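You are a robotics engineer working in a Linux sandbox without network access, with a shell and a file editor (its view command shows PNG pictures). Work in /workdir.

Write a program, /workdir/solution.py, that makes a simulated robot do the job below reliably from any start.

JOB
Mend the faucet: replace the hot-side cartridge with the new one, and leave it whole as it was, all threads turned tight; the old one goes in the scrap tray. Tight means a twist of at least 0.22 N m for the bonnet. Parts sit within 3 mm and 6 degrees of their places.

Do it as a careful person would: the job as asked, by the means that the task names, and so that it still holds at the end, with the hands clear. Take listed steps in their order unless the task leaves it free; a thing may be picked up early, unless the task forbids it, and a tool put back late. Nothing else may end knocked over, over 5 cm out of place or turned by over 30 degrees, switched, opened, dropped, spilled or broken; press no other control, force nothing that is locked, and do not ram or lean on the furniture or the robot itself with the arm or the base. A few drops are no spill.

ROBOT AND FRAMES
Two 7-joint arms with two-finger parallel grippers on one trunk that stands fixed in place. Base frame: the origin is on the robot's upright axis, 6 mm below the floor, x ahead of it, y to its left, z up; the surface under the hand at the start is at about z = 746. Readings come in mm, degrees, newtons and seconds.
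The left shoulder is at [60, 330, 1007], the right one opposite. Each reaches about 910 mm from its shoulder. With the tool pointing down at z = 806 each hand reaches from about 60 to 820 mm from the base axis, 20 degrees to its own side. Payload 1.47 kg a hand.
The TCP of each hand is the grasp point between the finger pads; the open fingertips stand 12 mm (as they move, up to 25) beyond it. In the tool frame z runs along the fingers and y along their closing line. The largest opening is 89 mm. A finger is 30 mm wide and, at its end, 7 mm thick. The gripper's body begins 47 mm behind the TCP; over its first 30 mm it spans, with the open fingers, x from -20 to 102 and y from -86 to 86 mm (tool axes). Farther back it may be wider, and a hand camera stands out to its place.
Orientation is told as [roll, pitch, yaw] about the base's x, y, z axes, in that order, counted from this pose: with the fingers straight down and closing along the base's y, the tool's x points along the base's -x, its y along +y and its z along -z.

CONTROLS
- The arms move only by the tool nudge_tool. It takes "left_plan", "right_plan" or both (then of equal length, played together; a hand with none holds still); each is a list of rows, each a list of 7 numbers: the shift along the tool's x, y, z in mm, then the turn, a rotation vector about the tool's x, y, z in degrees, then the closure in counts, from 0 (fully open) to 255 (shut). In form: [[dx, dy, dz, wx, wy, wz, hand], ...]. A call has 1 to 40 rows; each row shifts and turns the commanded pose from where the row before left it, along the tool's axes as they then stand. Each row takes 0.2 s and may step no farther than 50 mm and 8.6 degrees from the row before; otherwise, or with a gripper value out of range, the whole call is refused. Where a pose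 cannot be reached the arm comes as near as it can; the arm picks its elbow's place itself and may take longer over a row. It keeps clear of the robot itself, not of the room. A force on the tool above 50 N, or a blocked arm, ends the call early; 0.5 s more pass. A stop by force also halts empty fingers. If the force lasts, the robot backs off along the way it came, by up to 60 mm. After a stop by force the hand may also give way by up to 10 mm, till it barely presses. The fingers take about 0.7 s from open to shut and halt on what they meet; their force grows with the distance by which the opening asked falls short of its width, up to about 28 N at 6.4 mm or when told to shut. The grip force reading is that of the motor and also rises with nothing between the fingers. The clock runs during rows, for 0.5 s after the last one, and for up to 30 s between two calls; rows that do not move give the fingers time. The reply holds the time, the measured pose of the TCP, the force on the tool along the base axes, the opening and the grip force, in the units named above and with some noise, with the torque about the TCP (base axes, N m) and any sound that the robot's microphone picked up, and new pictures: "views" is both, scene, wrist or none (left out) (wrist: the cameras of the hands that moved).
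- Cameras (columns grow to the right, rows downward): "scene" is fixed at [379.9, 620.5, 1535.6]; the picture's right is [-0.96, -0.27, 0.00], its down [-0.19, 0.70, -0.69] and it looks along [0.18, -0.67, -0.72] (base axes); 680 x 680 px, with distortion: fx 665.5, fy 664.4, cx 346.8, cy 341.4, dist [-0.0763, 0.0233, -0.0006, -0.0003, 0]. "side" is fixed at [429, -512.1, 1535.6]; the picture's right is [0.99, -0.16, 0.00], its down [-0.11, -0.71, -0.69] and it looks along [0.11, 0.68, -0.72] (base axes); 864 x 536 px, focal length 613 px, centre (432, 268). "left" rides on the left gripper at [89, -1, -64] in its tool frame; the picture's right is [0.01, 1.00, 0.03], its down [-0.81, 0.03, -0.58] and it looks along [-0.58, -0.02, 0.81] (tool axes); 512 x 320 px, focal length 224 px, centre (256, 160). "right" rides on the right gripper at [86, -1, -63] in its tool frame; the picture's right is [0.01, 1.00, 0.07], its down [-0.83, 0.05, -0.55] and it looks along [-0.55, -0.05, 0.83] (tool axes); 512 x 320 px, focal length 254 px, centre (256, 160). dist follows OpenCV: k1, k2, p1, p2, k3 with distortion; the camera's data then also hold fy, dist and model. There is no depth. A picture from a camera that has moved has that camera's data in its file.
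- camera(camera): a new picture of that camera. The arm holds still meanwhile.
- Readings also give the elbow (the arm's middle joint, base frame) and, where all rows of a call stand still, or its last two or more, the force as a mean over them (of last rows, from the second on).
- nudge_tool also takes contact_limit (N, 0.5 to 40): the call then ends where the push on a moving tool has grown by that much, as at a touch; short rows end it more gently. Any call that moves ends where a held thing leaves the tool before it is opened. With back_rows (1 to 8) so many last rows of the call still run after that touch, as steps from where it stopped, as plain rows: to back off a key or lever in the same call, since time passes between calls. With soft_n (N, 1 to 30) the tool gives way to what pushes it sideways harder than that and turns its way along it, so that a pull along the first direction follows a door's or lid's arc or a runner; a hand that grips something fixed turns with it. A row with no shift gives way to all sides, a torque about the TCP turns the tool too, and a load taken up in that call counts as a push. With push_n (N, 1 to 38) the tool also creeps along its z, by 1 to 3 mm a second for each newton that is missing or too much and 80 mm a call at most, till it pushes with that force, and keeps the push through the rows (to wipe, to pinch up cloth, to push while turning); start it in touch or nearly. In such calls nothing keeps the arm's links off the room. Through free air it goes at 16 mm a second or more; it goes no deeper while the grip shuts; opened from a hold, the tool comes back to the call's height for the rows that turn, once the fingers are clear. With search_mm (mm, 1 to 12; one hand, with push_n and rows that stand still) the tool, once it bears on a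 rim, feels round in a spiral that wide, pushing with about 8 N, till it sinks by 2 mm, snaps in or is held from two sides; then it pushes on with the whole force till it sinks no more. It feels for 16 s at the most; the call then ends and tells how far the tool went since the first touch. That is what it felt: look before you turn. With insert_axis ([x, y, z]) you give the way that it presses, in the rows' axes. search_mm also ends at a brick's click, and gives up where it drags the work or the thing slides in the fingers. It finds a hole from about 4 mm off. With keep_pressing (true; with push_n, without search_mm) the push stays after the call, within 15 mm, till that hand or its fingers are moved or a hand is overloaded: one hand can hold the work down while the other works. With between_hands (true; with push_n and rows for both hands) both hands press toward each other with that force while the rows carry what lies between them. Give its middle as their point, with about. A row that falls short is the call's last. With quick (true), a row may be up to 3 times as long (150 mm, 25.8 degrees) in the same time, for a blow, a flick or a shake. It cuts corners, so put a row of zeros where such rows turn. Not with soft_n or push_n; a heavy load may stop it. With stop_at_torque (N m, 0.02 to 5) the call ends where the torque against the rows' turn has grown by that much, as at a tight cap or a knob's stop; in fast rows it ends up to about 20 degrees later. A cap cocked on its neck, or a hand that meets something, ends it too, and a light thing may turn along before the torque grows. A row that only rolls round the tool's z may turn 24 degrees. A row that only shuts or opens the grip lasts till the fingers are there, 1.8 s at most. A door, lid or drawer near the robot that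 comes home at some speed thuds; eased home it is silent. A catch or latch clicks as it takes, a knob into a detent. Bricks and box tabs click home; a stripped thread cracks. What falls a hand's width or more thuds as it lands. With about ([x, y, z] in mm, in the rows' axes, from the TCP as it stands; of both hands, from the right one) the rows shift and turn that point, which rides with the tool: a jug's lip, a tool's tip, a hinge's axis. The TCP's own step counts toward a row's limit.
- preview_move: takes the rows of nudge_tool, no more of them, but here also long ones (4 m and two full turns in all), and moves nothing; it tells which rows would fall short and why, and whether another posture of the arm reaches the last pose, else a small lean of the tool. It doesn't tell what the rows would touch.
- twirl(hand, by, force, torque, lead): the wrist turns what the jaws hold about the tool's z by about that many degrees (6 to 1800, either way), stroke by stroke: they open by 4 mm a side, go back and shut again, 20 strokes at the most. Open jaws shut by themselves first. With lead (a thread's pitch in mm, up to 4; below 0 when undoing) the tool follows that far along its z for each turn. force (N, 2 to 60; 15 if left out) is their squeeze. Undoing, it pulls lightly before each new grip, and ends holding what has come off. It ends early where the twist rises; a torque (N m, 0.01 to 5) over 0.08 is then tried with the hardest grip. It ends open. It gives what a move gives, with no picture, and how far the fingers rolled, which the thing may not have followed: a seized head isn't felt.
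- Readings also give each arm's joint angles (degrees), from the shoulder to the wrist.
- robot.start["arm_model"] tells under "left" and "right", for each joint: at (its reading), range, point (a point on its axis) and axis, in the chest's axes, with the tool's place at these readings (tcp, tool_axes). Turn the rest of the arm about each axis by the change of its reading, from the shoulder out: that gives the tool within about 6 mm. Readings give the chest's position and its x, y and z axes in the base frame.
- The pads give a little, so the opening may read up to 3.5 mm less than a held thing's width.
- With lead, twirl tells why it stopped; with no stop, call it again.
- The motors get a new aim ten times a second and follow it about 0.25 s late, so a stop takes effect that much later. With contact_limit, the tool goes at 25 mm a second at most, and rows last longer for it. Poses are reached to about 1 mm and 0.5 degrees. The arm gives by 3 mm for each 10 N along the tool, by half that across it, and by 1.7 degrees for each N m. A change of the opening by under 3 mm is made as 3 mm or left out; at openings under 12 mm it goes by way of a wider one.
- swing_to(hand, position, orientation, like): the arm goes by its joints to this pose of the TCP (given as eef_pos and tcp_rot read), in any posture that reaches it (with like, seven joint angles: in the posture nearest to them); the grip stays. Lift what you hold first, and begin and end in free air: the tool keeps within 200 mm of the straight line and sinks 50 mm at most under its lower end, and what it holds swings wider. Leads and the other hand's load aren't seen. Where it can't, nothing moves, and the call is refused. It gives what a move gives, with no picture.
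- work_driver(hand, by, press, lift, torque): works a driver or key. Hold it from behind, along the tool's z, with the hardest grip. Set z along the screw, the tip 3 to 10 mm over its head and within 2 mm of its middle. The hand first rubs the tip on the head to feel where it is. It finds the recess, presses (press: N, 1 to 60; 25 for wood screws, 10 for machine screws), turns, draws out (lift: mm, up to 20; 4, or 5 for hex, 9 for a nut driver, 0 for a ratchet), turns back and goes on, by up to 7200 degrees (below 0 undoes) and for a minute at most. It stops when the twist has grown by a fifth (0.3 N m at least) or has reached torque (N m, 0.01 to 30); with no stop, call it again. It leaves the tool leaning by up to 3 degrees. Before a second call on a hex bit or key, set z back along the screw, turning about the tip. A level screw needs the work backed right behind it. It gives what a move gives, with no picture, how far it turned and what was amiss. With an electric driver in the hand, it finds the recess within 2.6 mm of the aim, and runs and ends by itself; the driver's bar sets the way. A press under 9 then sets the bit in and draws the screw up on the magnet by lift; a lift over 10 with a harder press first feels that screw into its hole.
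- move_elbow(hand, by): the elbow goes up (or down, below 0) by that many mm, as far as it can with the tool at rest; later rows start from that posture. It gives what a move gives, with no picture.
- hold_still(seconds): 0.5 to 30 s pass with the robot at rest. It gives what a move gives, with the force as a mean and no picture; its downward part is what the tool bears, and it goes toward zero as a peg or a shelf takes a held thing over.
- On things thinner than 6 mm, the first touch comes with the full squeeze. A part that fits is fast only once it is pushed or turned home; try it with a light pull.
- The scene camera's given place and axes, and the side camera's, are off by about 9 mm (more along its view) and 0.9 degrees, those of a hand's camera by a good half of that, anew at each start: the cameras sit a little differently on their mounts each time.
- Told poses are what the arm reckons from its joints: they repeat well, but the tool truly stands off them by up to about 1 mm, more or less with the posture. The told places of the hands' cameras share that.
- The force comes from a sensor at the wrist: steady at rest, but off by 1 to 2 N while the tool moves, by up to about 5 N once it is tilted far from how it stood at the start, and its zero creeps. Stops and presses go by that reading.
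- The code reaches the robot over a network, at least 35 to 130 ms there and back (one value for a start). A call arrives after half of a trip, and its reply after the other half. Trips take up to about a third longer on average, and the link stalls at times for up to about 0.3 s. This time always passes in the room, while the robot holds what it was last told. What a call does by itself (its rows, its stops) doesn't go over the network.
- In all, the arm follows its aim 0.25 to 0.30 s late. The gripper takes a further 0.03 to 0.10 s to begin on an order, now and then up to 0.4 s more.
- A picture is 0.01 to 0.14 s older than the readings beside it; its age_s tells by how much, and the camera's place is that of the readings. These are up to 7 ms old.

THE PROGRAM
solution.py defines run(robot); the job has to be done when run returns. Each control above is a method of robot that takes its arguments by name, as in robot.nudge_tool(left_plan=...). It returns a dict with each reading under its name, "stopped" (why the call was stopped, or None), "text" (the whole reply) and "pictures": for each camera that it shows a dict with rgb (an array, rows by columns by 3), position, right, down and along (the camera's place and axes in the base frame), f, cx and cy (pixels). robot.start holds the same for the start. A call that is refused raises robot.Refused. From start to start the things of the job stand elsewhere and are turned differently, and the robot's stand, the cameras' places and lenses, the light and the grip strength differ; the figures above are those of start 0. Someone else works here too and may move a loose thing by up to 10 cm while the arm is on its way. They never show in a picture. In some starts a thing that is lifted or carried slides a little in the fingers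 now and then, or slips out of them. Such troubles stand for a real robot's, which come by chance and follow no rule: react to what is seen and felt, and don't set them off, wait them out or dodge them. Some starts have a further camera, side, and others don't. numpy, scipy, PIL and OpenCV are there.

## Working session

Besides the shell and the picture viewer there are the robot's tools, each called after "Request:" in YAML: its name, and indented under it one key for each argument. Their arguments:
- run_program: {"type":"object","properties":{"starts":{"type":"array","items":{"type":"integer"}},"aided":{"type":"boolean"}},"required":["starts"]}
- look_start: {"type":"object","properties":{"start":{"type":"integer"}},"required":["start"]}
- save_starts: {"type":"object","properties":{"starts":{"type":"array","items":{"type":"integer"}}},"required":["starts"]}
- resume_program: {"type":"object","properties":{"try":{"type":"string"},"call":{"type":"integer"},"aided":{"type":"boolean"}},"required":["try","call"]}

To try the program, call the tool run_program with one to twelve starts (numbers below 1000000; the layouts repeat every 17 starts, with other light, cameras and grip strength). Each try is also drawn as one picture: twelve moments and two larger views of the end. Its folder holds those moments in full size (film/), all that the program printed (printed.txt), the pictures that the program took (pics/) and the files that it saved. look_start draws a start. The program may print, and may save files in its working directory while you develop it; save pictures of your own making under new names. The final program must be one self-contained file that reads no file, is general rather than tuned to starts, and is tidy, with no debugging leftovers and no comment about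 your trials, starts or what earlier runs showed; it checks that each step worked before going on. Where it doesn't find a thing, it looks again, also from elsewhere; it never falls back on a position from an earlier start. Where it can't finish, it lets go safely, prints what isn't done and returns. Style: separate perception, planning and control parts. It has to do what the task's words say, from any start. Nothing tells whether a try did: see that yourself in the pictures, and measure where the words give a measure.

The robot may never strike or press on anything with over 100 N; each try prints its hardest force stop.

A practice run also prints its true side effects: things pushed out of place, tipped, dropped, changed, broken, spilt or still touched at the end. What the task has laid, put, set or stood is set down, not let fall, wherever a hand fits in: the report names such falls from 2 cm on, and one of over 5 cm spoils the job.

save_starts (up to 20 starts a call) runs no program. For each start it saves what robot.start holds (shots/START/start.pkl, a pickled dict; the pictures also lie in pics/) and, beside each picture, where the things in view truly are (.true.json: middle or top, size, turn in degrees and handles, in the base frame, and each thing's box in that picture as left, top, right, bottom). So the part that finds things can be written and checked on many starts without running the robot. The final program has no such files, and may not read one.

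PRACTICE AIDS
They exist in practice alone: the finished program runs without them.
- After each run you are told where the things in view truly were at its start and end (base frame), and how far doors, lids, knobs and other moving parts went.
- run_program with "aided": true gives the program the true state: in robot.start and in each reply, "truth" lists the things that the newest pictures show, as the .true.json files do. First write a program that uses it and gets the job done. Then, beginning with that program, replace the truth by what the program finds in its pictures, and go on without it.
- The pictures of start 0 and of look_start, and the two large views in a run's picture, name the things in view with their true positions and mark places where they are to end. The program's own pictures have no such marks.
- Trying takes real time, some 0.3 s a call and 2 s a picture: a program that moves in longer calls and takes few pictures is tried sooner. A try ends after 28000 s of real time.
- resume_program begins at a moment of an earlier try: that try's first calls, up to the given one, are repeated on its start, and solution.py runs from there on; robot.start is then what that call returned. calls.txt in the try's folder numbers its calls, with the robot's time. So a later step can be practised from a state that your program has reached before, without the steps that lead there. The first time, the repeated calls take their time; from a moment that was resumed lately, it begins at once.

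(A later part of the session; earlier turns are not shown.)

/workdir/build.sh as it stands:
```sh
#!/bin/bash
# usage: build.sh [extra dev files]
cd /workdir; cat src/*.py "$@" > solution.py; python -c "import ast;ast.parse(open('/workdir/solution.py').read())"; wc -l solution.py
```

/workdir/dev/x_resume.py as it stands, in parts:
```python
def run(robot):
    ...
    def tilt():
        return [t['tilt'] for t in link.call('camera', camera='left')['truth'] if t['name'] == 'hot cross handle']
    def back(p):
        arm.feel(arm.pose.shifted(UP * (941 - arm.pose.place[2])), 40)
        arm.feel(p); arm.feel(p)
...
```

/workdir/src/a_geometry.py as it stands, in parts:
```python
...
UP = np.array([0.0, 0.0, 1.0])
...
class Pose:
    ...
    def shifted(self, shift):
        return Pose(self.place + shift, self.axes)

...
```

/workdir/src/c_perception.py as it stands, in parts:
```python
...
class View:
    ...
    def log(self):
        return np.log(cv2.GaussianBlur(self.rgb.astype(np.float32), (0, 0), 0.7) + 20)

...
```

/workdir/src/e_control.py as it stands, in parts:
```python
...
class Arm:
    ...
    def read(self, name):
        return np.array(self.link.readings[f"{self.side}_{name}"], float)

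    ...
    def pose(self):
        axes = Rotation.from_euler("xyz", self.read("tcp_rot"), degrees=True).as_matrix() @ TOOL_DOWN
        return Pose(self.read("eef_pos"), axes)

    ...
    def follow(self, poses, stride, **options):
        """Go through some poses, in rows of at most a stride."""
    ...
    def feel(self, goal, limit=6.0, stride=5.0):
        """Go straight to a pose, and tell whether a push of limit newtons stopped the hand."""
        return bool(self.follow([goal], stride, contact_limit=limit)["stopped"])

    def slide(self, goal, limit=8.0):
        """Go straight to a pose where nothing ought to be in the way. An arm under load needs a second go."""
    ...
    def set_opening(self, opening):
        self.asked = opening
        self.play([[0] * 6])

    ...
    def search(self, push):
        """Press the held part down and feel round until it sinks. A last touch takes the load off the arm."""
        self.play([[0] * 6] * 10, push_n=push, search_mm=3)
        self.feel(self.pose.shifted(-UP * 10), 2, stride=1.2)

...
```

```bash
cd /workdir && python - <<'EOF'
import glob,re
out=[];out2=[]
for f in sorted(glob.glob('runs/0[123]*/log.txt')):
    L=open(f).read(); a,_,b=L.partition('STEP press the handle')
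    try:
        c=a.partition('STEP seat the new')[2]; k=[m.end() for m in re.finditer('insert>feel',c)][1]
        z=int(re.search(r"'new c', \[\d+, -?\d+, (\d+)\]",c[k:])[1]); z0=int(re.search(r"'hot-s', \[\d+, -?\d+, (\d+)\]",L)[1]); out2.append((f[5:8]+f[14:-8].rjust(5,'_'),z-z0))
        y=re.findall(r"'new c', \[.*?\], (-?\d+), (\d+)",a); h=re.findall(r"'hot c', \[\d+, -?\d+, (\d+)\], (-?\d+)",L)
        k=[m.end() for m in re.finditer('insert>feel',b)][1]; m=re.search(r"'hot c', \[\d+, -?\d+, (\d+)\], (-?\d+)",b[k:])
        out.append(((int(m[2])-int(y[-1][0]))%90,int(m[1])-int(h[0][0]),f[14:-8]))
    except Exception: pass
print(*sorted(out)); print(*[f'{a}:{b}' for a,b in out2])
s=open('dev/x_resume.py').read()
i=s.index('    W = ')
s=s[:i].replace("[t['tilt'] for","[(t['centre'][2]-912,t['tilt'],t['yaw']) for")+'''    for off in ((0, 0), (1, 0), (0, -1), (-1, 0.7), (0, 1), (-1, -1), (1, 1)):
        p = c.shifted([*off, 0]); back(p)
        a = arm.follow([p.shifted(-UP * 24)], 2, contact_limit=4); t0 = tilt()
        if t0[0][0] < 4: print(off, 'free'); continue
        arm.set_opening(84); t1 = tilt()
        arm.slide(arm.pose.shifted(UP * 45)); arm.set_opening(0); arm.slide(c.shifted(UP * 36))
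        o = []
        for force in (8, 20, 38):
            r = arm.follow([c.shifted(-UP * 40)], 1.5, contact_limit=force); t = tilt(); o.append(t)
            arm.slide(c.shifted(UP * 36), 40)
            if t[0][0] < 2: break
        print(off, t0, 'released', t1, 'pressed', *o)
        arm.set_opening(84); arm.feel(c.shifted(UP * (t[0][0] - 19))); arm.set_opening(44)
'''
open('dev/x_resume.py','w').write(s)
EOF
./build.sh dev/x_resume.py
```

```text
(1, 1, '1006') (5, 1, '12') (7, 14, '16') (9, 1, '16') (16, 1, '15') (16, 13, '1008') (17, 1, '5') (18, 1, '11') (18, 1, '7') (23, 1, '15') (26, 1, '5') (36, 1, '1007') (37, 1, '4') (44, 1, '8') (45, 1, '12') (47, 1, '14') (48, 1, '6') (50, 1, '2') (58, 6, '9') (74, 1, '13') (79, 1, '0') (79, 1, '1') (79, 15, '1003') (82, 1, '10') (89, 2, '16')
012____3:1 021___12:20 022___14:20 022___16:22 022____2:18 023___10:19 023___14:21 023____6:22 023____9:21 029____0:20 029____1:22 029___11:20 029___13:20 029___15:18 029____4:16 029____5:21 029____7:20 029____8:19 030____1:22 030___12:20 030___15:18 030___16:17 030____5:20 030____6:20 034_1003:20 034_1006:9 034_1007:21 034_1008:0 034___16:22 034____6:21
1875 solution.py
```

Request:
resume_program:
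  try: "034_start1008"
  call: 156
  aided: true

```text
start 1008: the program ran to its end; ended at 899 s after 154 calls; force stops 0; side effects: tap handle hot is still touched; picture: runs/038_start1008/film.png
truly, at the start (base frame, mm): new cartridge middle [685.0, 257.0, 784.0], turned -17.0 degrees; bonnet middle [704.0, 165.0, 875.0], turned -90.0 degrees; hot cross handle middle [704.0, 165.0, 912.0], turned -90.0 degrees; bonnet middle [703.0, -43.0, 875.0], turned -90.0 degrees; cold cross handle middle [703.0, -43.0, 912.0], turned -90.0 degrees; scrap dish top [597.0, -191.0, 754.0], turned -76.0 degrees; scrap tray middle [597.0, -191.0, 761.0], turned -76.0 degrees
truly, at the end (base frame, mm): bonnet middle [704.0, 165.0, 875.0], turned -83.0 degrees; hot cross handle middle [704.0, 165.0, 913.0], turned -90.0 degrees; bonnet middle [703.0, -43.0, 875.0], turned -90.0 degrees; cold cross handle middle [703.0, -43.0, 912.0], turned -90.0 degrees; hot-side cartridge middle [600.0, -192.0, 789.0], turned -121.0 degrees; scrap dish top [597.0, -191.0, 754.0], turned -76.0 degrees; faucet leaflet middle [907.0, 100.0, 883.0], turned -73.0 degrees; scrap tray middle [597.0, -191.0, 761.0], turned -76.0 degrees
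(0, 0) [(12.0, 0, -91.0)] released [(12.0, 0, -91.0)] pressed [(12.0, 1, -91.0)] [(8.0, 3, -91.0)] [(1.0, 0, -91.0)]
(1, 0) [(15.0, 2, -91.0)] released [(7.0, 3, -91.0)] pressed [(7.0, 3, -91.0)] [(7.0, 7, -91.0)] [(6.0, 8, -91.0)]
(0, -1) [(6.0, 1, -90.0)] released [(6.0, 1, -90.0)] pressed [(6.0, 0, -90.0)] [(2.0, 1, -90.0)] [(1.0, 0, -90.0)]
(-1, 0.7) [(10.0, 2, -91.0)] released [(10.0, 2, -91.0)] pressed [(10.0, 1, -90.0)] [(7.0, 0, -90.0)] [(1.0, 0, -90.0)]
(0, 1) [(12.0, 3, -90.0)] released [(12.0, 3, -90.0)] pressed [(12.0, 1, -90.0)] [(8.0, 0, -90.0)] [(1.0, 0, -90.0)]
(-1, -1) [(12.0, 4, -90.0)] released [(12.0, 4, -90.0)] pressed [(12.0, 0, -90.0)] [(8.0, 2, -90.0)] [(1.0, 0, -90.0)]
(1, 1) [(15.0, 2, -90.0)] released [(6.0, 6, -90.0)] pressed [(6.0, 3, -90.0)] [(5.0, 4, -90.0)] [(1.0, 0, -90.0)]
```

```bash
cd /workdir && ls && wc -l src/* && cat build.sh && cat src/f_job*
```

```text
build.sh
dev
lg.sh
mont.py
my
pics
runs
shots
solution.py
src
start0
tr.py
  114 src/a_geometry.py
  320 src/b_models.py
  421 src/c_perception.py
  303 src/d_planning.py
  158 src/e_control.py
  534 src/f_job.py
 1850 total
#!/bin/bash
# usage: build.sh [extra dev files]
cd /workdir; cat src/*.py "$@" > solution.py; python -c "import ast;ast.parse(open('/workdir/solution.py').read())"; wc -l solution.py
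# ======================================================================================
# The job
# ======================================================================================

TIGHTENING_TORQUE = 0.4
LOOSENING_TORQUE = 1.5
PATIENCE = 14


class Workplace:
    """Takes the hands about the bench and keeps track of where things are."""

    def __init__(self, arms):
        self.arms = arms
        self.faucet = self.leaflet = self.bare = None
        self.things, self.overview = [], []

    def room(self, without=None):
        return Room(self.faucet, self.leaflet, [t for t in self.things if t.pose and t is not without])

    def arms_near(self, point):
        return sorted(self.arms, key=lambda arm: apart(arm.reach.shoulder, point))

    def go(self, arm, goal):
        way = [arm.split_pose, arm.reach.split(goal)]
        if self.faucet:
            way = route(self.room(arm.hold and arm.hold.part), arm.reach, *way, arm.opening, arm.hold)
        arm.sweep(way)

    def rest_arms(self, but=None):
        for arm in self.arms:
            if arm is not but and not arm.is_resting:
                self.go(arm, arm.rest_pose)
                arm.unwind()

    def travel(self, arm, goal, opening=None):
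        """Take a hand to a pose. Where its opening is to change, it goes with the narrower one."""
        self.rest_arms(but=None if arm.is_wound_up and not arm.hold else arm)
        if opening is not None and opening < arm.asked:
            arm.set_opening(opening)
        self.go(arm, goal)
        if opening is not None and opening > arm.asked:
            arm.set_opening(opening)

    def views_from(self, arm, poses):
        views = []
        for pose in sorted(poses, key=lambda pose: arm.reach.split(pose)[6] * (180 - arm.split_pose[6])):
            self.travel(arm, pose, FULL_OPENING)
            views.append(arm.view())
        return views

    # ---- The faucet ----

    def spot_faucet(self):
        """Look down on the bench, stretch by stretch, until pictures show both caps."""
        self.rest_arms()
        for x, y in product((650, 480), (60, 290, -170, 175, -55, 520, -400)):
            target = np.array([x, y, BENCH_Z + CAP_HEIGHT])
            arm = self.arms_near(target)[0]
            outward = bearing(target - arm.reach.shoulder)
            poses = [aimed_at(target, 250, 180, 30), aimed_at(target, 280, outward + 35 * arm.reach.sign, 0)]
            views = self.views_from(arm, poses)
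            caps = find_caps(views, target[2])
            sightings = [] if caps is None else sightings_in(views, caps)
            if sightings:
                self.faucet = Faucet(*adjust(sightings, caps, 30)[0])
                self.leaflet = find_leaflet(views, self.faucet)
                return
        raise Trouble("the faucet is nowhere to be seen")

    def sight_caps(self, arm, sides, distance):
        """Views around some caps, until each is sighted thrice, and the sightings."""
        caps = self.faucet.caps
        views = self.views_from(arm, viewpoints(self.room(), arm.reach, caps[sides].mean(axis=0), distance, 4))
        sightings = sightings_in(views, caps, sides)
        for wanted in sides:
            further = viewpoints(self.room(), arm.reach, caps[wanted], 180, 16)[2:]
            while sum(side == wanted for _, side, _ in sightings) < 3:
                if not further:
                    raise Trouble("the handles' caps cannot be made out")
                views += self.views_from(arm, [further.pop(0)])
                sightings += sightings_in(views[-1:], caps, sides)
        return views, sightings

    def measure_faucet(self):
        """Place the faucet and the nearer hand's camera: from afar, from near by, and by touch."""
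        def place_by(sightings, caps, doubt):
            caps, arm.mount, miss = adjust(sightings, caps, doubt)
            if miss > 0.6:
                raise Trouble("the pictures of the faucet do not agree")
            self.faucet = Faucet(*caps)

        self.spot_faucet()
        arm = self.arms_near(self.faucet.hot)[0]
        self.overview, far = self.sight_caps(arm, [HOT, COLD], 240)
        place_by(far, self.faucet.caps, 30)
        close_views, close = self.sight_caps(arm, [HOT], 135)
        place_by(far + close, self.faucet.caps, 30)
        z = self.faucet.hot[2] + self.feel_top(arm, self.faucet.hot)
        if np.isinf(z):
            raise Trouble("the hot handle is not felt where it was seen")
        place_by(far + close, np.array([at_height(cap, z) for cap in self.faucet.caps]), [30, 30, 0.2] * 2)
        views = [view.correct(arm.mount) for view in self.overview + close_views]
        self.leaflet = find_leaflet(self.overview, self.faucet)
        self.bare = bare_spots(views, self.faucet, 44)
        return close_views

    def feel_top(self, arm, top, push=None, leeway=24):
        """How much higher than expected the shut fingertips find a top; minus infinity where there is none.

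        If a push is given, they first press on it.
        """
        touching = arm.upright_at(top + UP * fingertip(0))
        self.travel(arm, touching.shifted(UP * leeway), 0)
        for force in (push, 3) if push else (3,):
            is_met = arm.feel(touching.shifted(-UP * (12 + force)), force, stride=1.5)
            rise = (arm.pose.place - touching.place)[2] if is_met else -np.inf
            arm.feel(arm.pose.shifted(UP * 4), 40)
        arm.slide(touching.shifted(UP * leeway))
        return rise

    # ---- Loose things ----

    def calibrate(self, arm):
        """Measure how the second hand's camera sits, once the faucet's place is known."""
        if arm.mount is None:
            sightings = self.sight_caps(arm, [COLD], 230)[1] + self.sight_caps(arm, [COLD], 150)[1]
            arm.mount = adjust(sightings, self.faucet.caps, 0.3)[1]

    def look(self, target, distance, thing):
        """Two views of a thing at a target, by the nearest hand that is ready and can get them."""
        for arm in sorted(self.arms_near(target), key=lambda arm: (arm.mount is None, arm.is_resting)):
            for farther in (0, 50, 100):
                poses = viewpoints(self.room(thing), arm.reach, target, distance + farther, 2)
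                if len(poses) == 2:
                    self.calibrate(arm)
                    return self.views_from(arm, poses)
        return []

    def outlooks(self, thing, last_seen):
        """Sets of views: around where a thing was last seen, then all over the bench."""
        if last_seen is None:
            yield self.overview
        else:
            yield self.look(at_height(last_seen, self.faucet.bench), 320, thing)
        for x, y in ((-120, 0), (50, 0), (-60, 240), (-60, -240), (-300, 150), (-300, -150), (-150, 480), (-150, -480)):
            yield self.look(self.faucet.frame.apply([x, y, 0]), 320, thing)

    def find(self, thing):
        """Search for a loose thing, and make sure of it from near by."""
        last_seen = thing.middle if thing.pose else None
        thing.pose = None
        room = self.room()
        taken = [other.middle for other in self.things if other.pose and other.pinches and thing.pinches]

        def open_bench(points):
            wanted = (self.leaflet.local(points)[..., 0] < 0) & (apart(points, self.faucet.frame.place) < 620)
            return wanted & np.all([apart(points, spot) > 22 for spot in taken], axis=0)

        def is_near(spot, points):
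            return apart(points, spot) < 35

        distance = 130 + np.ptp(thing.shape.points, axis=0).max()
        roughs = (rough for views in self.outlooks(thing, last_seen)
                  for rough in find_resting(thing, views, room, open_bench) if rough.score > 0.7 * thing.sure)
        best = Match(thing.shape, None)
        for rough in roughs:
            close = self.look(rough.middle, distance, thing)
            best = best_of([best] + find_resting(thing, close, room, partial(is_near, rough.middle), near=True))
            if best.score > 1.15 * thing.sure:
                break
        if best.score < 0.85 * thing.sure:
            raise Trouble(f"the {thing.name} is nowhere to be seen")
        thing.shape, thing.pose = best.shape, best.pose

    def confirm(self, thing, views):
        """Whether some views show a thing about where it is thought to be; if so, note just where."""
        match = polish(thing, thing.pose, views, self.room(thing).balls)
        confirmed = match.score > 0.85 * thing.sure and apart(match.middle, thing.middle) < 12
        if confirmed:
            thing.shape, thing.pose = match.shape, match.pose
        return confirmed

    def inspect_seat(self, part, rises):
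        """The best match for a part on the faucet's axis, from a new look."""
        views = self.look(part.seat.apply(UP * part.shape.height), 150, part)
        return fit_on_axis(part, views, self.room(part), rises)

    def is_on_axis(self, part):
        """Whether a part is on the faucet's axis; note how. A cartridge hardly shows there, so it is felt for."""
        part.pose = part.seat
        if part.slides_out:
            top = part.seat.apply(UP * part.shape.height)
            rise = self.feel_top(self.arms_near(top)[0], top, leeway=40)
            part.pose = part.seat.shifted(UP * max(rise, 0))
            return np.isfinite(rise)
        match = self.inspect_seat(part, range(0, 25, 3))
        part.pose = match.pose
        return match.score > part.sure

    def trace(self, part):
        """Find a part that has left the fingers: it may have stayed on the faucet, or struck other things."""
        part.mounted = apart(part.middle, self.faucet.hot) < 30 and self.is_on_axis(part)
        if not part.mounted:
            self.find(part)
            for other in self.neighbours(part):
                if not self.confirm(other, self.look(other.middle, 220, other)):
                    self.find(other)

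    def neighbours(self, part):
        """The loose things close to a part, nearest first."""
        gaps = {other: apart(other.balls[:, :3], part.middle).min() for other in self.things
                if other is not part and other.pose and not other.mounted}
        return [other for other in sorted(gaps, key=gaps.get) if gaps[other] < 70]


class Repair:
    """The steps of the repair. Each checks its outcome, and can be tried again after a mishap."""

    def __init__(self, robot):
        self.link = Link(robot)
        self.place = Workplace([Arm(self.link, side) for side in ("left", "right")])
        self.handle = self.bonnet = self.old = self.new = self.tray = None

    @property
    def faucet(self):
        return self.place.faucet

    @property
    def arms(self):
        """Both arms, first the one that works on the hot side."""
        return self.place.arms_near(self.faucet.hot)

    def steps(self):
        return [("find the faucet", self.find_faucet),
                ("find the new cartridge", lambda: self.place.find(self.new)),
                ("find the scrap tray", lambda: self.place.find(self.tray)),
                ("pull the handle off", lambda: self.take_off(self.handle)),
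                ("unscrew the bonnet", lambda: self.take_off(self.bonnet)),
                ("put the old cartridge in the tray", self.scrap),
                ("seat the new cartridge", lambda: self.fit(self.new, self.press_cartridge)),
                ("screw the bonnet tight", lambda: self.fit(self.bonnet, self.tighten_bonnet)),
                ("press the handle on", lambda: self.fit(self.handle, self.press_handle))]

    def attempt(self, step):
        spent = 0
        while True:
            try:
                if spent:
                    self.recover()
                return step()
            except Trouble as trouble:
                spent += trouble.cost
                if spent > PATIENCE:
                    raise

    def recover(self):
        """Draw the hands back, put aside what they hold, and find what has slipped out of them."""
        for arm in self.arms if self.faucet else ():
            hold = arm.hold
            if hold and not arm.is_holding:
                hold.part.pose = arm.pose @ hold.pose
                arm.release()
            rise = np.clip(self.faucet.hot[2] + 45 - arm.pose.place[2], 0, 90)
            if rise:
                arm.feel(arm.pose.shifted(rise * way_out(self.faucet, arm.pose)), 40)
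            if arm.hold:
                hold.part.mounted = False
                self.put_aside(arm)
            elif hold:
                self.place.trace(hold.part)

    def give_up(self):
        """Leave nothing in the hands: what cannot be put aside is set down where it is."""
        with suppress(Trouble):
            self.recover()
        for arm in self.place.arms:
            with suppress(Trouble):
                if arm.hold:
                    above = arm.pose
                    arm.feel(Pose(at_height(above.place, self.faucet.bench), above.axes), 3.5, stride=2)
                    arm.release()
                    arm.slide(above)

    def find_faucet(self):
        views = self.place.measure_faucet()
        scale = self.faucet.scale
        self.handle, self.bonnet, self.tray = handle(scale), bonnet(scale), scrap_tray()
        self.old, self.new = cartridge("old cartridge", scale, -1), cartridge("new cartridge", scale, 1)
        for part, height in ((self.handle, HANDLE_SEAT), (self.bonnet, BONNET_SEAT), (self.old, CARTRIDGE_SEAT)):
            part.pose = part.seat = Pose(self.faucet.on_axis(height))
            part.mounted = True
        self.new.seat = self.old.seat
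        self.handle.seat.axes = fit_on_axis(self.handle, views, self.place.room(), [0]).pose.axes
        self.place.things = [self.handle, self.bonnet, self.old, self.new, self.tray]

    # ---- Taking and leaving ----

    def plan(self, part, choices, planner=plan_carry):
        """The arm, hold and goal for the first choice of goals that can be met, or None."""
        for goals, arm in product(choices, self.arms):
            plan = planner(self.place.room(part), arm.reach, part, goals)
            if plan:
                return arm, *plan
        return None

    def reach_for(self, arm, hold):
        """Bring the open fingers around a part, after a last look at it."""
        part = hold.part
        self.place.calibrate(arm)
        self.place.travel(arm, hover(self.faucet, hold, part.pose), hold.opening)
        if not part.mounted and not self.place.confirm(part, [arm.view()]):
            expected = part.pose
            self.place.find(part)
            if np.linalg.norm(part.pose.place - expected.place) > 3 or part.pose.z @ expected.z < 0.99:
                raise Mishap(f"the {part.name} does not stay where it was seen")
            self.place.travel(arm, hover(self.faucet, hold, part.pose), hold.opening)
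        arm.slide(hold.tool_at(part.pose), 5)

    def unscrew(self, arm, hold):
        """Turn the bonnet up its thread until it follows a light pull."""
        part = hold.part
        for by in (1080, 360, 360, 360, 360):
            ending = arm.twirl(-by, LOOSENING_TORQUE)
            part.pose = fit_in_hand(arm.view(), part.shape, arm.pose @ hold.pose).pose
            if "come off" in ending:
                return
            around = hold.tool_at(part.pose)
            arm.slide(around)
            arm.grip(hold)
            if not arm.feel(around.shifted(UP * 8), stride=1.5):
                part.pose = arm.pose @ hold.pose
                return
            arm.release()
            arm.slide(around)
        raise Trouble("the bonnet does not come off")

    def pick(self, arm, hold):
        part = hold.part
        self.reach_for(arm, hold)
        if part is self.bonnet and part.mounted:
            self.unscrew(arm, hold)
        arm.grip(hold)
        gripped = refine(part.shape, part.pose, [arm.view()], NO_BALLS, [1, 1, 0.01, 0.01, 0.01, 2]).pose
        hold.pose = arm.pose.inverse() @ gripped
        arm.slide(hover(self.faucet, hold, gripped), 40 if part.mounted else 12)
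        part.mounted = False

    def bring_over(self, arm, goal):
        """Carry the held part to just above a pose, and see how it sits in the fingers by now."""
        hold = arm.hold
        self.place.travel(arm, hover(self.faucet, hold, goal))
        view = arm.view()
        hold.pose = arm.pose.inverse() @ fit_in_hand(view, hold.part.shape, arm.pose @ hold.pose).pose
        return view

    def set_down(self, arm, goal):
        """Lower the held part until it touches, and let go. Look for it if it may not stand as planned."""
        part, pose = arm.hold.part, arm.hold.tool_at(goal)
        arm.feel(pose.shifted(UP * 14), 4)
        if not arm.feel(pose.shifted(-UP * 30), 3.5, stride=1.5):
            self.place.bare = self.place.bare[apart(self.place.bare, goal.place) > 60]
            raise Trouble(f"the {part.name} finds no footing")
        is_doubtful = arm.hold.rough or goal.tilt > 10 or abs(arm.pose.place - pose.place)[2] > 8
        self.let_go(arm, goal)
        if is_doubtful:
            self.place.trace(part)

    def let_go(self, arm, goal):
        hold = arm.hold
        left = arm.pose @ hold.pose
        righted = turn(swing(left.z, UP)) if goal.tilt < 10 else np.eye(3)
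        hold.part.pose = Pose(at_height(left.place, goal.place[2]), righted @ left.axes)
        arm.release()
        arm.slide(hover(self.faucet, hold, left))

    def parkings(self, part):
        """Choices of goals on the open bench: from upright to ever more tilted, and last as it lay."""
        faucet, room = self.faucet, self.place.room(part)
        near = faucet.hot + 80 * unit(faucet.hot - faucet.cold) - 160 * faucet.frame.axes[:, 0]
        spots = free_spots(room, self.place.bare, near)
        return [*(partial(placings, spots, tilt) for tilt in (0, 15)),
                *(partial(layings, room, self.arms[0].reach, spots, tilt) for tilt in (86, 100)),
                *(partial(placings, spots, tilt) for tilt in (135,) if part.pose.tilt > 160),
                partial(shiftings, spots)]

    def put_aside(self, arm):
        """Leave the held part on the open bench, if need be with the fingertips landing just before it."""
        hold, part = arm.hold, arm.hold.part
        for goals, rise in product(self.parkings(part), (0 * UP, 6 * UP)):
            _, goal = best_goal(self.place.room(part), arm.reach, hold, [goal.shifted(rise) for goal in goals(hold)])
            if goal:
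                self.bring_over(arm, goal)
                return self.set_down(arm, goal.shifted(-rise))
        raise Trouble(f"there is no room for the {part.name}")

    def park(self, *parts):
        """Move the first of some parts that a hand can get at to the open bench."""
        for part in parts:
            choices = self.parkings(part)
            plan = self.plan(part, choices) or self.plan(part, choices[-1:], plan_rough_carry)
            if plan:
                arm, hold, _ = plan
                self.pick(arm, hold)
                return self.put_aside(arm)
        raise Trouble(f"no hand can get at the {parts[0].name}")

    def fetch(self, part, choices):
        """Take a part in a grip that suits one of its goals. If need be, first move it or what is in the way."""
        if part.pose is None:
            self.place.find(part)
        for _ in range(6):
            plan = self.plan(part, choices)
            if plan:
                arm, hold, goal = plan
                self.pick(arm, hold)
                return arm, goal
            self.park(part, *(other for other in self.place.neighbours(part) if other not in (self.old, self.tray)))
        raise Trouble(f"no grip suits the {part.name}")

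    # ---- Taking apart ----

    def take_off(self, part):
        if part.mounted:
            self.park(part)

    def is_scrapped(self):
        """Look at the tray, and tell whether the old cartridge is in it."""
        views = self.place.look(self.tray.middle, 250, self.old) if self.tray.pose else []
        for thing in (self.tray, self.old):
            if not (thing.pose and self.place.confirm(thing, views)):
                self.place.find(thing)
        return self.tray.shape.surrounds(self.tray.pose.local(self.old.middle), margin=8)

    def scrap(self):
        if not self.old.mounted and self.is_scrapped():
            return
        if self.tray.pose is None:
            self.place.find(self.tray)
        middle, *ends = self.tray.pose.apply([(x, 0, TRAY_FLOOR) for x in (0, -22, 22)])
        arm, goal = self.fetch(self.old, [partial(placings, spots, 0) for spots in ([middle], ends)])
        if not self.place.confirm(self.tray, [self.bring_over(arm, goal)]):
            raise Mishap("the tray does not stay where it was seen")
        self.set_down(arm, goal)
        if not self.is_scrapped():
            raise Trouble("the old cartridge is not in the tray")

    # ---- Putting together ----

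    def fit(self, part, fasten):
        if not part.mounted:
            self.insert(*self.fetch(part, [seatings]))
        if not fasten(self.arms[0]):
            self.place.trace(part)
            self.take_off(part)
            raise Trouble(f"the {part.name} does not sit as it should")

    def insert(self, arm, goal):
        """Lower the held part onto its seat: feel round where it catches, and push where it is tight."""
        hold, part = arm.hold, arm.hold.part
        entry = self.faucet.on_axis(SOCKET_TOP if part is self.new else STEM_TOP)
        end = self.faucet.on_axis(THREAD_START) if part is self.bonnet else goal.place

        def above(point):
            return (arm.pose @ hold.pose).place[2] - point[2]

        for _ in range(3):
            self.bring_over(arm, goal)
            home = hold.tool_at(goal)
            if not arm.feel(hold.tool_at(Pose(entry + UP * 5, goal.axes)), 4):
                arm.feel(home.shifted(-UP * 8), 4, stride=2)
                if above(entry) > -2.5 or above(end) > 3 and part is not self.new:
                    arm.search(12)
                for _ in range(2):
                    if part is self.new and above(entry) < -2.5 and above(end) > 1:
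                        arm.push(home, 35)
                if above(end) < 3:
                    part.mounted = True
                    return self.let_go(arm, Pose(end, goal.axes))
            arm.slide(arm.pose.shifted(UP * (hover(self.faucet, hold, goal).place - arm.pose.place)), 40)
        raise Trouble(f"the {part.name} does not go onto its seat")

    def press_cartridge(self, arm):
        """Feel whether the cartridge is home. Pressing on its stem is safe only for the last bit of the way."""
        for push in (None, 25, 38):
            rise = abs(self.place.feel_top(arm, self.faucet.on_axis(STEM_TOP), push))
            if not 1 < rise < 5:
                break
        return rise < 1.5

    def tighten_bonnet(self, arm):
        plan = plan_carry(self.place.room(self.bonnet), arm.reach, self.bonnet, seatings)
        if not plan:
            raise Trouble("no hand can get at the bonnet")
        hold = plan[0]
        self.reach_for(arm, hold)
        lowest = hold.tool_at(self.bonnet.seat).place
        for by in (900, 360, 360, 360, 360):
            is_tight = "rose to the torque" in arm.twirl(by, TIGHTENING_TORQUE)
            if is_tight:
                break
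            arm.slide(Pose(at_height(lowest, max(lowest[2], arm.pose.place[2])), arm.pose.axes))
        arm.set_opening(hold.opening)
        arm.slide(arm.pose.shifted(UP * 70))
        match = self.place.inspect_seat(self.bonnet, range(0, 10, 2))
        self.bonnet.pose = match.pose
        return is_tight and match.pose.place[2] < self.bonnet.seat.place[2] + 2.2

    def press_handle(self, arm):
        self.link.heard = ""
        for _ in range(2):
            rise = self.place.feel_top(arm, self.faucet.hot, 38)
            if rise < 0.4 or "snap" in self.link.heard:
                break
        match = self.place.inspect_seat(self.handle, [0])
        askew = np.linalg.norm(turn_vector(match.pose.axes @ self.handle.seat.axes.T))
        return abs(rise) < 1.5 and askew < 4.5


def run(robot):
    repair = Repair(robot)
    steps = repair.steps()
    try:
        while steps:
            repair.attempt(steps[0][1])
            del steps[0]
        print("The faucet is mended, and the old cartridge is in the scrap tray.")
    except Trouble as trouble:
        print(f"Stopped, because {trouble}. Not done: " + "; ".join(name for name, _ in steps) + ".")
        repair.give_up()
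    try:
        repair.attempt(repair.place.rest_arms)
    except Trouble as trouble:
        print(f"The hands are not back at rest, because {trouble}.")
```

```bash
cd /workdir && cat src/e_control.py && cat dev/harness.py && cat dev/x_resume.py && grep -n "HANDLE_SEAT\|STEM_TOP\|CAP_HEIGHT\|BONNET_SEAT\|THREAD_START" src/b_models.py
```

```text
# ======================================================================================
# Control
# ======================================================================================

class Link:
    """The robot, its latest readings, and the sounds that it has picked up."""

    def __init__(self, robot):
        self.robot, self.readings, self.heard = robot, dict(robot.start), ""

    def call(self, control, **arguments):
        try:
            reply = getattr(self.robot, control)(**arguments)
        except self.robot.Refused as refusal:
            raise Trouble(f"the robot refused a call ({refusal})") from refusal
        self.readings.update(reply)
        self.heard += reply.get("text", "").partition("heard:")[2]
        return reply


class Arm:
    """One arm with its gripper and camera."""

    def __init__(self, link, side):
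        self.link, self.side, self.reach = link, side, Reach(side)
        self.asked = FULL_OPENING
        self.hold = None
        self.mount = None

    def read(self, name):
        return np.array(self.link.readings[f"{self.side}_{name}"], float)

    @property
    def pose(self):
        axes = Rotation.from_euler("xyz", self.read("tcp_rot"), degrees=True).as_matrix() @ TOOL_DOWN
        return Pose(self.read("eef_pos"), axes)

    @property
    def split_pose(self):
        """The pose, split, with the roll on the side of its range on which the wrist joint stands."""
        parts = self.reach.split(self.pose)
        parts[6] += 360 * round((self.read("joint angles")[6] + 180 - parts[6]) / 360)
        return parts

    @property
    def opening(self):
        return float(self.read("gripper_width"))

    @property
    def is_holding(self):
        if self.hold and self.hold.rough:
            return self.opening > 3
        return self.hold is not None and abs(self.opening - self.hold.width) < 2 + 0.12 * self.hold.width

    def upright_at(self, place):
        """The pose with the fingers straight down at a place, and the wrist rolled about as it is."""
        return self.reach.join(np.r_[place, 0, 0, 0, np.clip(self.split_pose[6], 40, 320)])

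    @property
    def rest_pose(self):
        """A pose beside the trunk, high above the bench."""
        return self.upright_at(self.reach.shoulder + [260, 140 * self.reach.sign, 100])

    @property
    def is_resting(self):
        return np.linalg.norm(self.pose.place - self.rest_pose.place) < 30

    @property
    def is_wound_up(self):
        """Whether the upper arm has turned so far that the shoulder may run into the end of its range."""
        return abs(self.read("joint angles")[2]) > 60

    def unwind(self):
        """Swing into the posture with the elbow straight up, if there is a way. The hand has to be in free air."""
        with suppress(Trouble):
            self.link.call("swing_to", hand=self.side, position=self.read("eef_pos").tolist(),
                           orientation=self.read("tcp_rot").tolist(),
                           like=[0, 0, 0, 110, 0, 90, float(self.split_pose[6] - 180)])

    def view(self):
        picture = self.link.call("camera", camera=self.side)["pictures"][self.side]
        return View(picture, self.pose, self.opening).correct(self.mount or Pose(np.zeros(3)))

    def play(self, rows, **options):
        """Run rows until they end or are stopped, and give the last reply."""
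        closure = int(np.clip(255 * (1 - self.asked / FULL_OPENING), 0, 255))
        rows = [[*map(float, row), closure] for row in rows]
        for first in range(0, len(rows), 40):
            reply = self.link.call("nudge_tool", **{f"{self.side}_plan": rows[first:first + 40]}, **options)
            if self.hold and "left the tool" in (reply["stopped"] or ""):
                self.link.call("hold_still", seconds=1)
            if self.hold and not self.is_holding:
                raise Mishap(f"the {self.hold.part.name} slipped out of the fingers")
            if reply["stopped"]:
                break
        return reply

    def follow(self, poses, stride, **options):
        """Go through some poses, in rows of at most a stride."""
        here, rows = self.pose, []
        for goal in poses:
            start, spin = here, turn_vector(goal.axes @ here.axes.T)
            count = int(max(np.linalg.norm(goal.place - start.place) / stride, np.linalg.norm(spin) / 8.5)) + 1
            for share in np.arange(1, count + 1) / count:
                there = Pose(start.place + share * (goal.place - start.place), turn(share * spin) @ start.axes)
                step, here = here.inverse() @ there, there
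                rows.append([*step.place, *turn_vector(step.axes)])
        return self.play(rows + [[0] * 6], **options)

    def sweep(self, way):
        """Go through free air along a way of split poses."""
        reply = self.follow(map(self.reach.join, stops(way, 36, 7.5)), 45)
        if reply["stopped"] or np.linalg.norm(self.pose.place - way[-1][:3]) > 15:
            raise Trouble(f"the {self.side} arm fell short of its aim")

    def feel(self, goal, limit=6.0, stride=5.0):
        """Go straight to a pose, and tell whether a push of limit newtons stopped the hand."""
        return bool(self.follow([goal], stride, contact_limit=limit)["stopped"])

    def slide(self, goal, limit=8.0):
        """Go straight to a pose where nothing ought to be in the way. An arm under load needs a second go."""
        for _ in range(3):
            if self.feel(goal, limit):
                break
            if np.linalg.norm(self.pose.place - goal.place) < 3:
                return
        raise Trouble(f"something is in the way of the {self.side} hand")

    def set_opening(self, opening):
        self.asked = opening
        self.play([[0] * 6])

    def grip(self, hold):
        self.set_opening(0 if hold.rough else hold.width - 14)
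        self.hold = hold
        if not self.is_holding:
            raise Trouble(f"the fingers missed the {hold.part.name}")

    def release(self):
        hold, self.hold = self.hold, None
        self.set_opening(hold.opening)

    def search(self, push):
        """Press the held part down and feel round until it sinks. A last touch takes the load off the arm."""
        self.play([[0] * 6] * 10, push_n=push, search_mm=3)
        self.feel(self.pose.shifted(-UP * 10), 2, stride=1.2)

    def push(self, home, force):
        """Push the held part down with a force, then straighten the hand over the pose in which it is home."""
        self.feel(home.shifted(-UP * (10 + force)), force, stride=1.8)
        self.feel(Pose(at_height(home.place, self.pose.place[2]), home.axes), 10)

    def twirl(self, by, torque):
        """Turn what stands between the fingers along its thread; give the reason for an early end, if any."""
        lead = THREAD_PITCH if by > 0 else -THREAD_PITCH
        return self.link.call("twirl", hand=self.side, by=by, lead=lead, force=28, torque=torque)["stopped"] or ""




# ---- development harness ----
import sys, pickle, time, traceback
np.set_printoptions(suppress=True, precision=1, linewidth=220)
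_REC = []; _T = {}; _N = [0]; _DEPTH=[0]
def _truth(reply):
    ch = []
    for t in reply.get('truth', []) or []:
        n = t['name']
        if n == 'bonnet':
            c = _T.get('cold cross handle')
            if c is None or apart(np.array(t['centre']), np.array(c['centre'])) < 6: continue
        if n in ('bonnet', 'hot cross handle', 'cold cross handle', 'new cartridge', 'hot-side cartridge', 'scrap dish'):
            key = lambda t: ([int(v) for v in t.get('centre', t.get('top'))], int(t.get('yaw', 0)), t.get('tilt'))
            if n not in _T or key(_T[n]) != key(t): ch.append((n[:5], *key(t)))
            _T[n] = t
    if ch: print('      T', *ch)
_call = Link.call
def _logged(self, control, **a):
    r = _call(self, control, **a); _N[0] += 1
    side = a.get('hand') or a.get('camera') or ('left' if 'left_plan' in a else 'right')
    st = [f.name for f in traceback.extract_stack()[:-1] if f.name not in ('play', 'follow', 'w', '<lambda>', 'go')][-3:]
    if control != 'camera':
        extra = [l.replace('hand out of reach, approached as far as the arm can','SHORT')[:130] for l in r['text'].split('\n') if not l.startswith(('left_', 'right_', 'chest', 'time_s')) and 'joints allow' not in l]
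        extra = [('TOUCH' + e[14:18] if 'changed by as much' in e else e) for e in extra]
        o = {k[:6]: (len(v) if k.endswith('plan') else v) for k, v in a.items() if k != 'hand'}
        g = lambda n: np.array(r[f'{side}_{n}'])
        print(f"#{_N[0]} t{r['time_s']:.0f}", '>'.join(st), *[f'{k}={v}' for k, v in o.items()], g('eef_pos'), g('tcp_rot'), 'F', g('force'), 'Mz', g('moment')[2], 'w', g('gripper_width'), 'j%d,%d' % tuple(g('joint angles')[[2,6]]), *extra)
    else: print(f'#{_N[0]} pic', side)
    _truth(r)
    return r
Link.call = _logged
_view = Arm.view
def _v(self):
    v = _view(self); v.n = _N[0]
    _REC.append(dict(n=_N[0], cam=self.side, pic=self.link.readings['pictures'][self.side], pose=(v.tool.place, v.tool.axes), w=v.opening, truth=dict(_T), mount=self.mount and (self.mount.place, self.mount.axes),
                     tag=traceback.extract_stack()[-2].name))
    return v
Arm.view = _v
def _wrap(owner, name, fmt):
    f = owner[name] if isinstance(owner, dict) else getattr(owner, name)
    def w(*a, **k):
        t = time.process_time(); _DEPTH[0] += 1
        try: r = f(*a, **k)
        finally: _DEPTH[0] -= 1
        if not _DEPTH[0]: print('   *', name, fmt(r, *a), '%.1fs' % (time.process_time() - t))
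        return r
    if isinstance(owner, dict): owner[name] = w
    else: setattr(owner, name, w)
_m = lambda m: f'{m.middle} tilt{m.pose.tilt:.0f} yaw{bearing(m.pose.axes[:, 0]):.0f} s{m.score:.2f}'
_G = globals()
_wrap(_G, 'adjust', lambda r, s, *a: f'n={[x[1] for x in s]} {r[0].ravel()} mount {r[1].place} {turn_vector(r[1].axes)} rms {r[2]:.2f}')
_wrap(_G, 'find_caps', lambda r, *a: None if r is None else r.ravel())
_wrap(_G, 'find_leaflet', lambda r, v, F: f'{F.frame.local(r.place)} {bearing(r.axes[:, 0]):.0f} bench {F.bench:.1f} scale {F.scale:.3f}')
_wrap(_G, 'bare_spots', lambda r, *a: len(r))
_wrap(_G, 'find_resting', lambda r, th, vs, R, w, *x: th.name + ' ' + ' | '.join(_m(m) + ' b%.2f' % brassiness(vs, m, R.balls) for m in r))
_wrap(_G, 'refine', lambda r, s, g, *a: f'{_m(r)} d{r.pose.place - g.place}')
_wrap(_G, 'fit_in_hand', lambda r, v, s, g: f'{_m(r)} d{r.pose.place - g.place}')
_wrap(_G, 'plan_carry', lambda r, *a: r and f'held{r[-2].pose.place} lean{r[-2].lean:.0f} goal{r[-1].place} tilt{r[-1].tilt:.0f}')
_wrap(_G, 'plan_rough_carry', lambda r, *a: r and f'held{r[-2].pose.place} w{r[-2].width:.0f} goal{r[-1].place} tilt{r[-1].tilt:.0f}')
_wrap(_G, 'fit_on_axis', lambda r, p, *a: f'{p.name} {_m(r)} d{r.pose.place - p.seat.place}')
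_wrap(Workplace, 'confirm', lambda r, w, t, vs: f'{t.name} {r} {_m(fit_resting(t.shape, t.pose, vs, w.room(t).balls))}')
_steps = Repair.steps
def _named(n, f):
    def w(): print('STEP', n); return f()
    return w
Repair.steps = lambda self: [(n, _named(n, f)) for n, f in _steps(self)]
def _tinit(self, m): Exception.__init__(self, m); print('TROUBLE', m)
Trouble.__init__ = _tinit
_run = run
def run(robot):
    out = sys.stdout; sys.stdout = open('log.txt', 'w', buffering=1); t = time.time()
    _truth(robot.start); _truth(robot.start)
    try: _run(robot)
    except Exception: traceback.print_exc(file=sys.stdout); print(traceback.format_exc()[-300:], file=out)
    print('END real %.0f s cpu %.0f' % (time.time() - t, time.process_time()))
    print(*[l.replace('TROUBLE the','').replace(' out of the fingers','').replace(', and the old cartridge is in the scrap tray','')[:70] for l in open('log.txt').read().split('\n') if l.startswith(('TROUBLE', 'END', 'Stopped', 'The '))], sep=' | ', file=out)
    pickle.dump(_REC, open('rec.pkl', 'wb'))

def run(robot):
    np.set_printoptions(suppress=True, precision=1)
    link = Link(robot); arm = Arm(link, 'left'); arm.asked = 44
    c = tool_pose([703.7, 164.5, 941], 88.8)
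    def st(r):
        return f"{arm.pose.place - c.place + UP * 17.7} r{np.array(r['left_tcp_rot'][:2])} F{np.array(r['left_force'])} {'S' if r['stopped'] else ''}{r['text'].partition('heard:')[2][:6].strip()}".replace('  ', ' ')
    def tilt():
        return [(t['centre'][2]-912,t['tilt'],t['yaw']) for t in link.call('camera', camera='left')['truth'] if t['name'] == 'hot cross handle']
    def back(p):
        arm.feel(arm.pose.shifted(UP * (941 - arm.pose.place[2])), 40)
        arm.feel(p); arm.feel(p)
    for off in ((0, 0), (1, 0), (0, -1), (-1, 0.7), (0, 1), (-1, -1), (1, 1)):
        p = c.shifted([*off, 0]); back(p)
        a = arm.follow([p.shifted(-UP * 24)], 2, contact_limit=4); t0 = tilt()
        if t0[0][0] < 4: print(off, 'free'); continue
        arm.set_opening(84); t1 = tilt()
        arm.slide(arm.pose.shifted(UP * 45)); arm.set_opening(0); arm.slide(c.shifted(UP * 36))
        o = []
        for force in (8, 20, 38):
            r = arm.follow([c.shifted(-UP * 40)], 1.5, contact_limit=force); t = tilt(); o.append(t)
            arm.slide(c.shifted(UP * 36), 40)
            if t[0][0] < 2: break
        print(off, t0, 'released', t1, 'pressed', *o)
        arm.set_opening(84); arm.feel(c.shifted(UP * (t[0][0] - 19))); arm.set_opening(44)
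8:CAP_HEIGHT = 170.0
10:HANDLE_SEAT = 142.8
11:BONNET_SEAT = 103.0
12:THREAD_START = 108.7
15:STEM_TOP = 158.7
222:        self.bench = (hot[2] + cold[2]) / 2 - CAP_HEIGHT * self.scale
```

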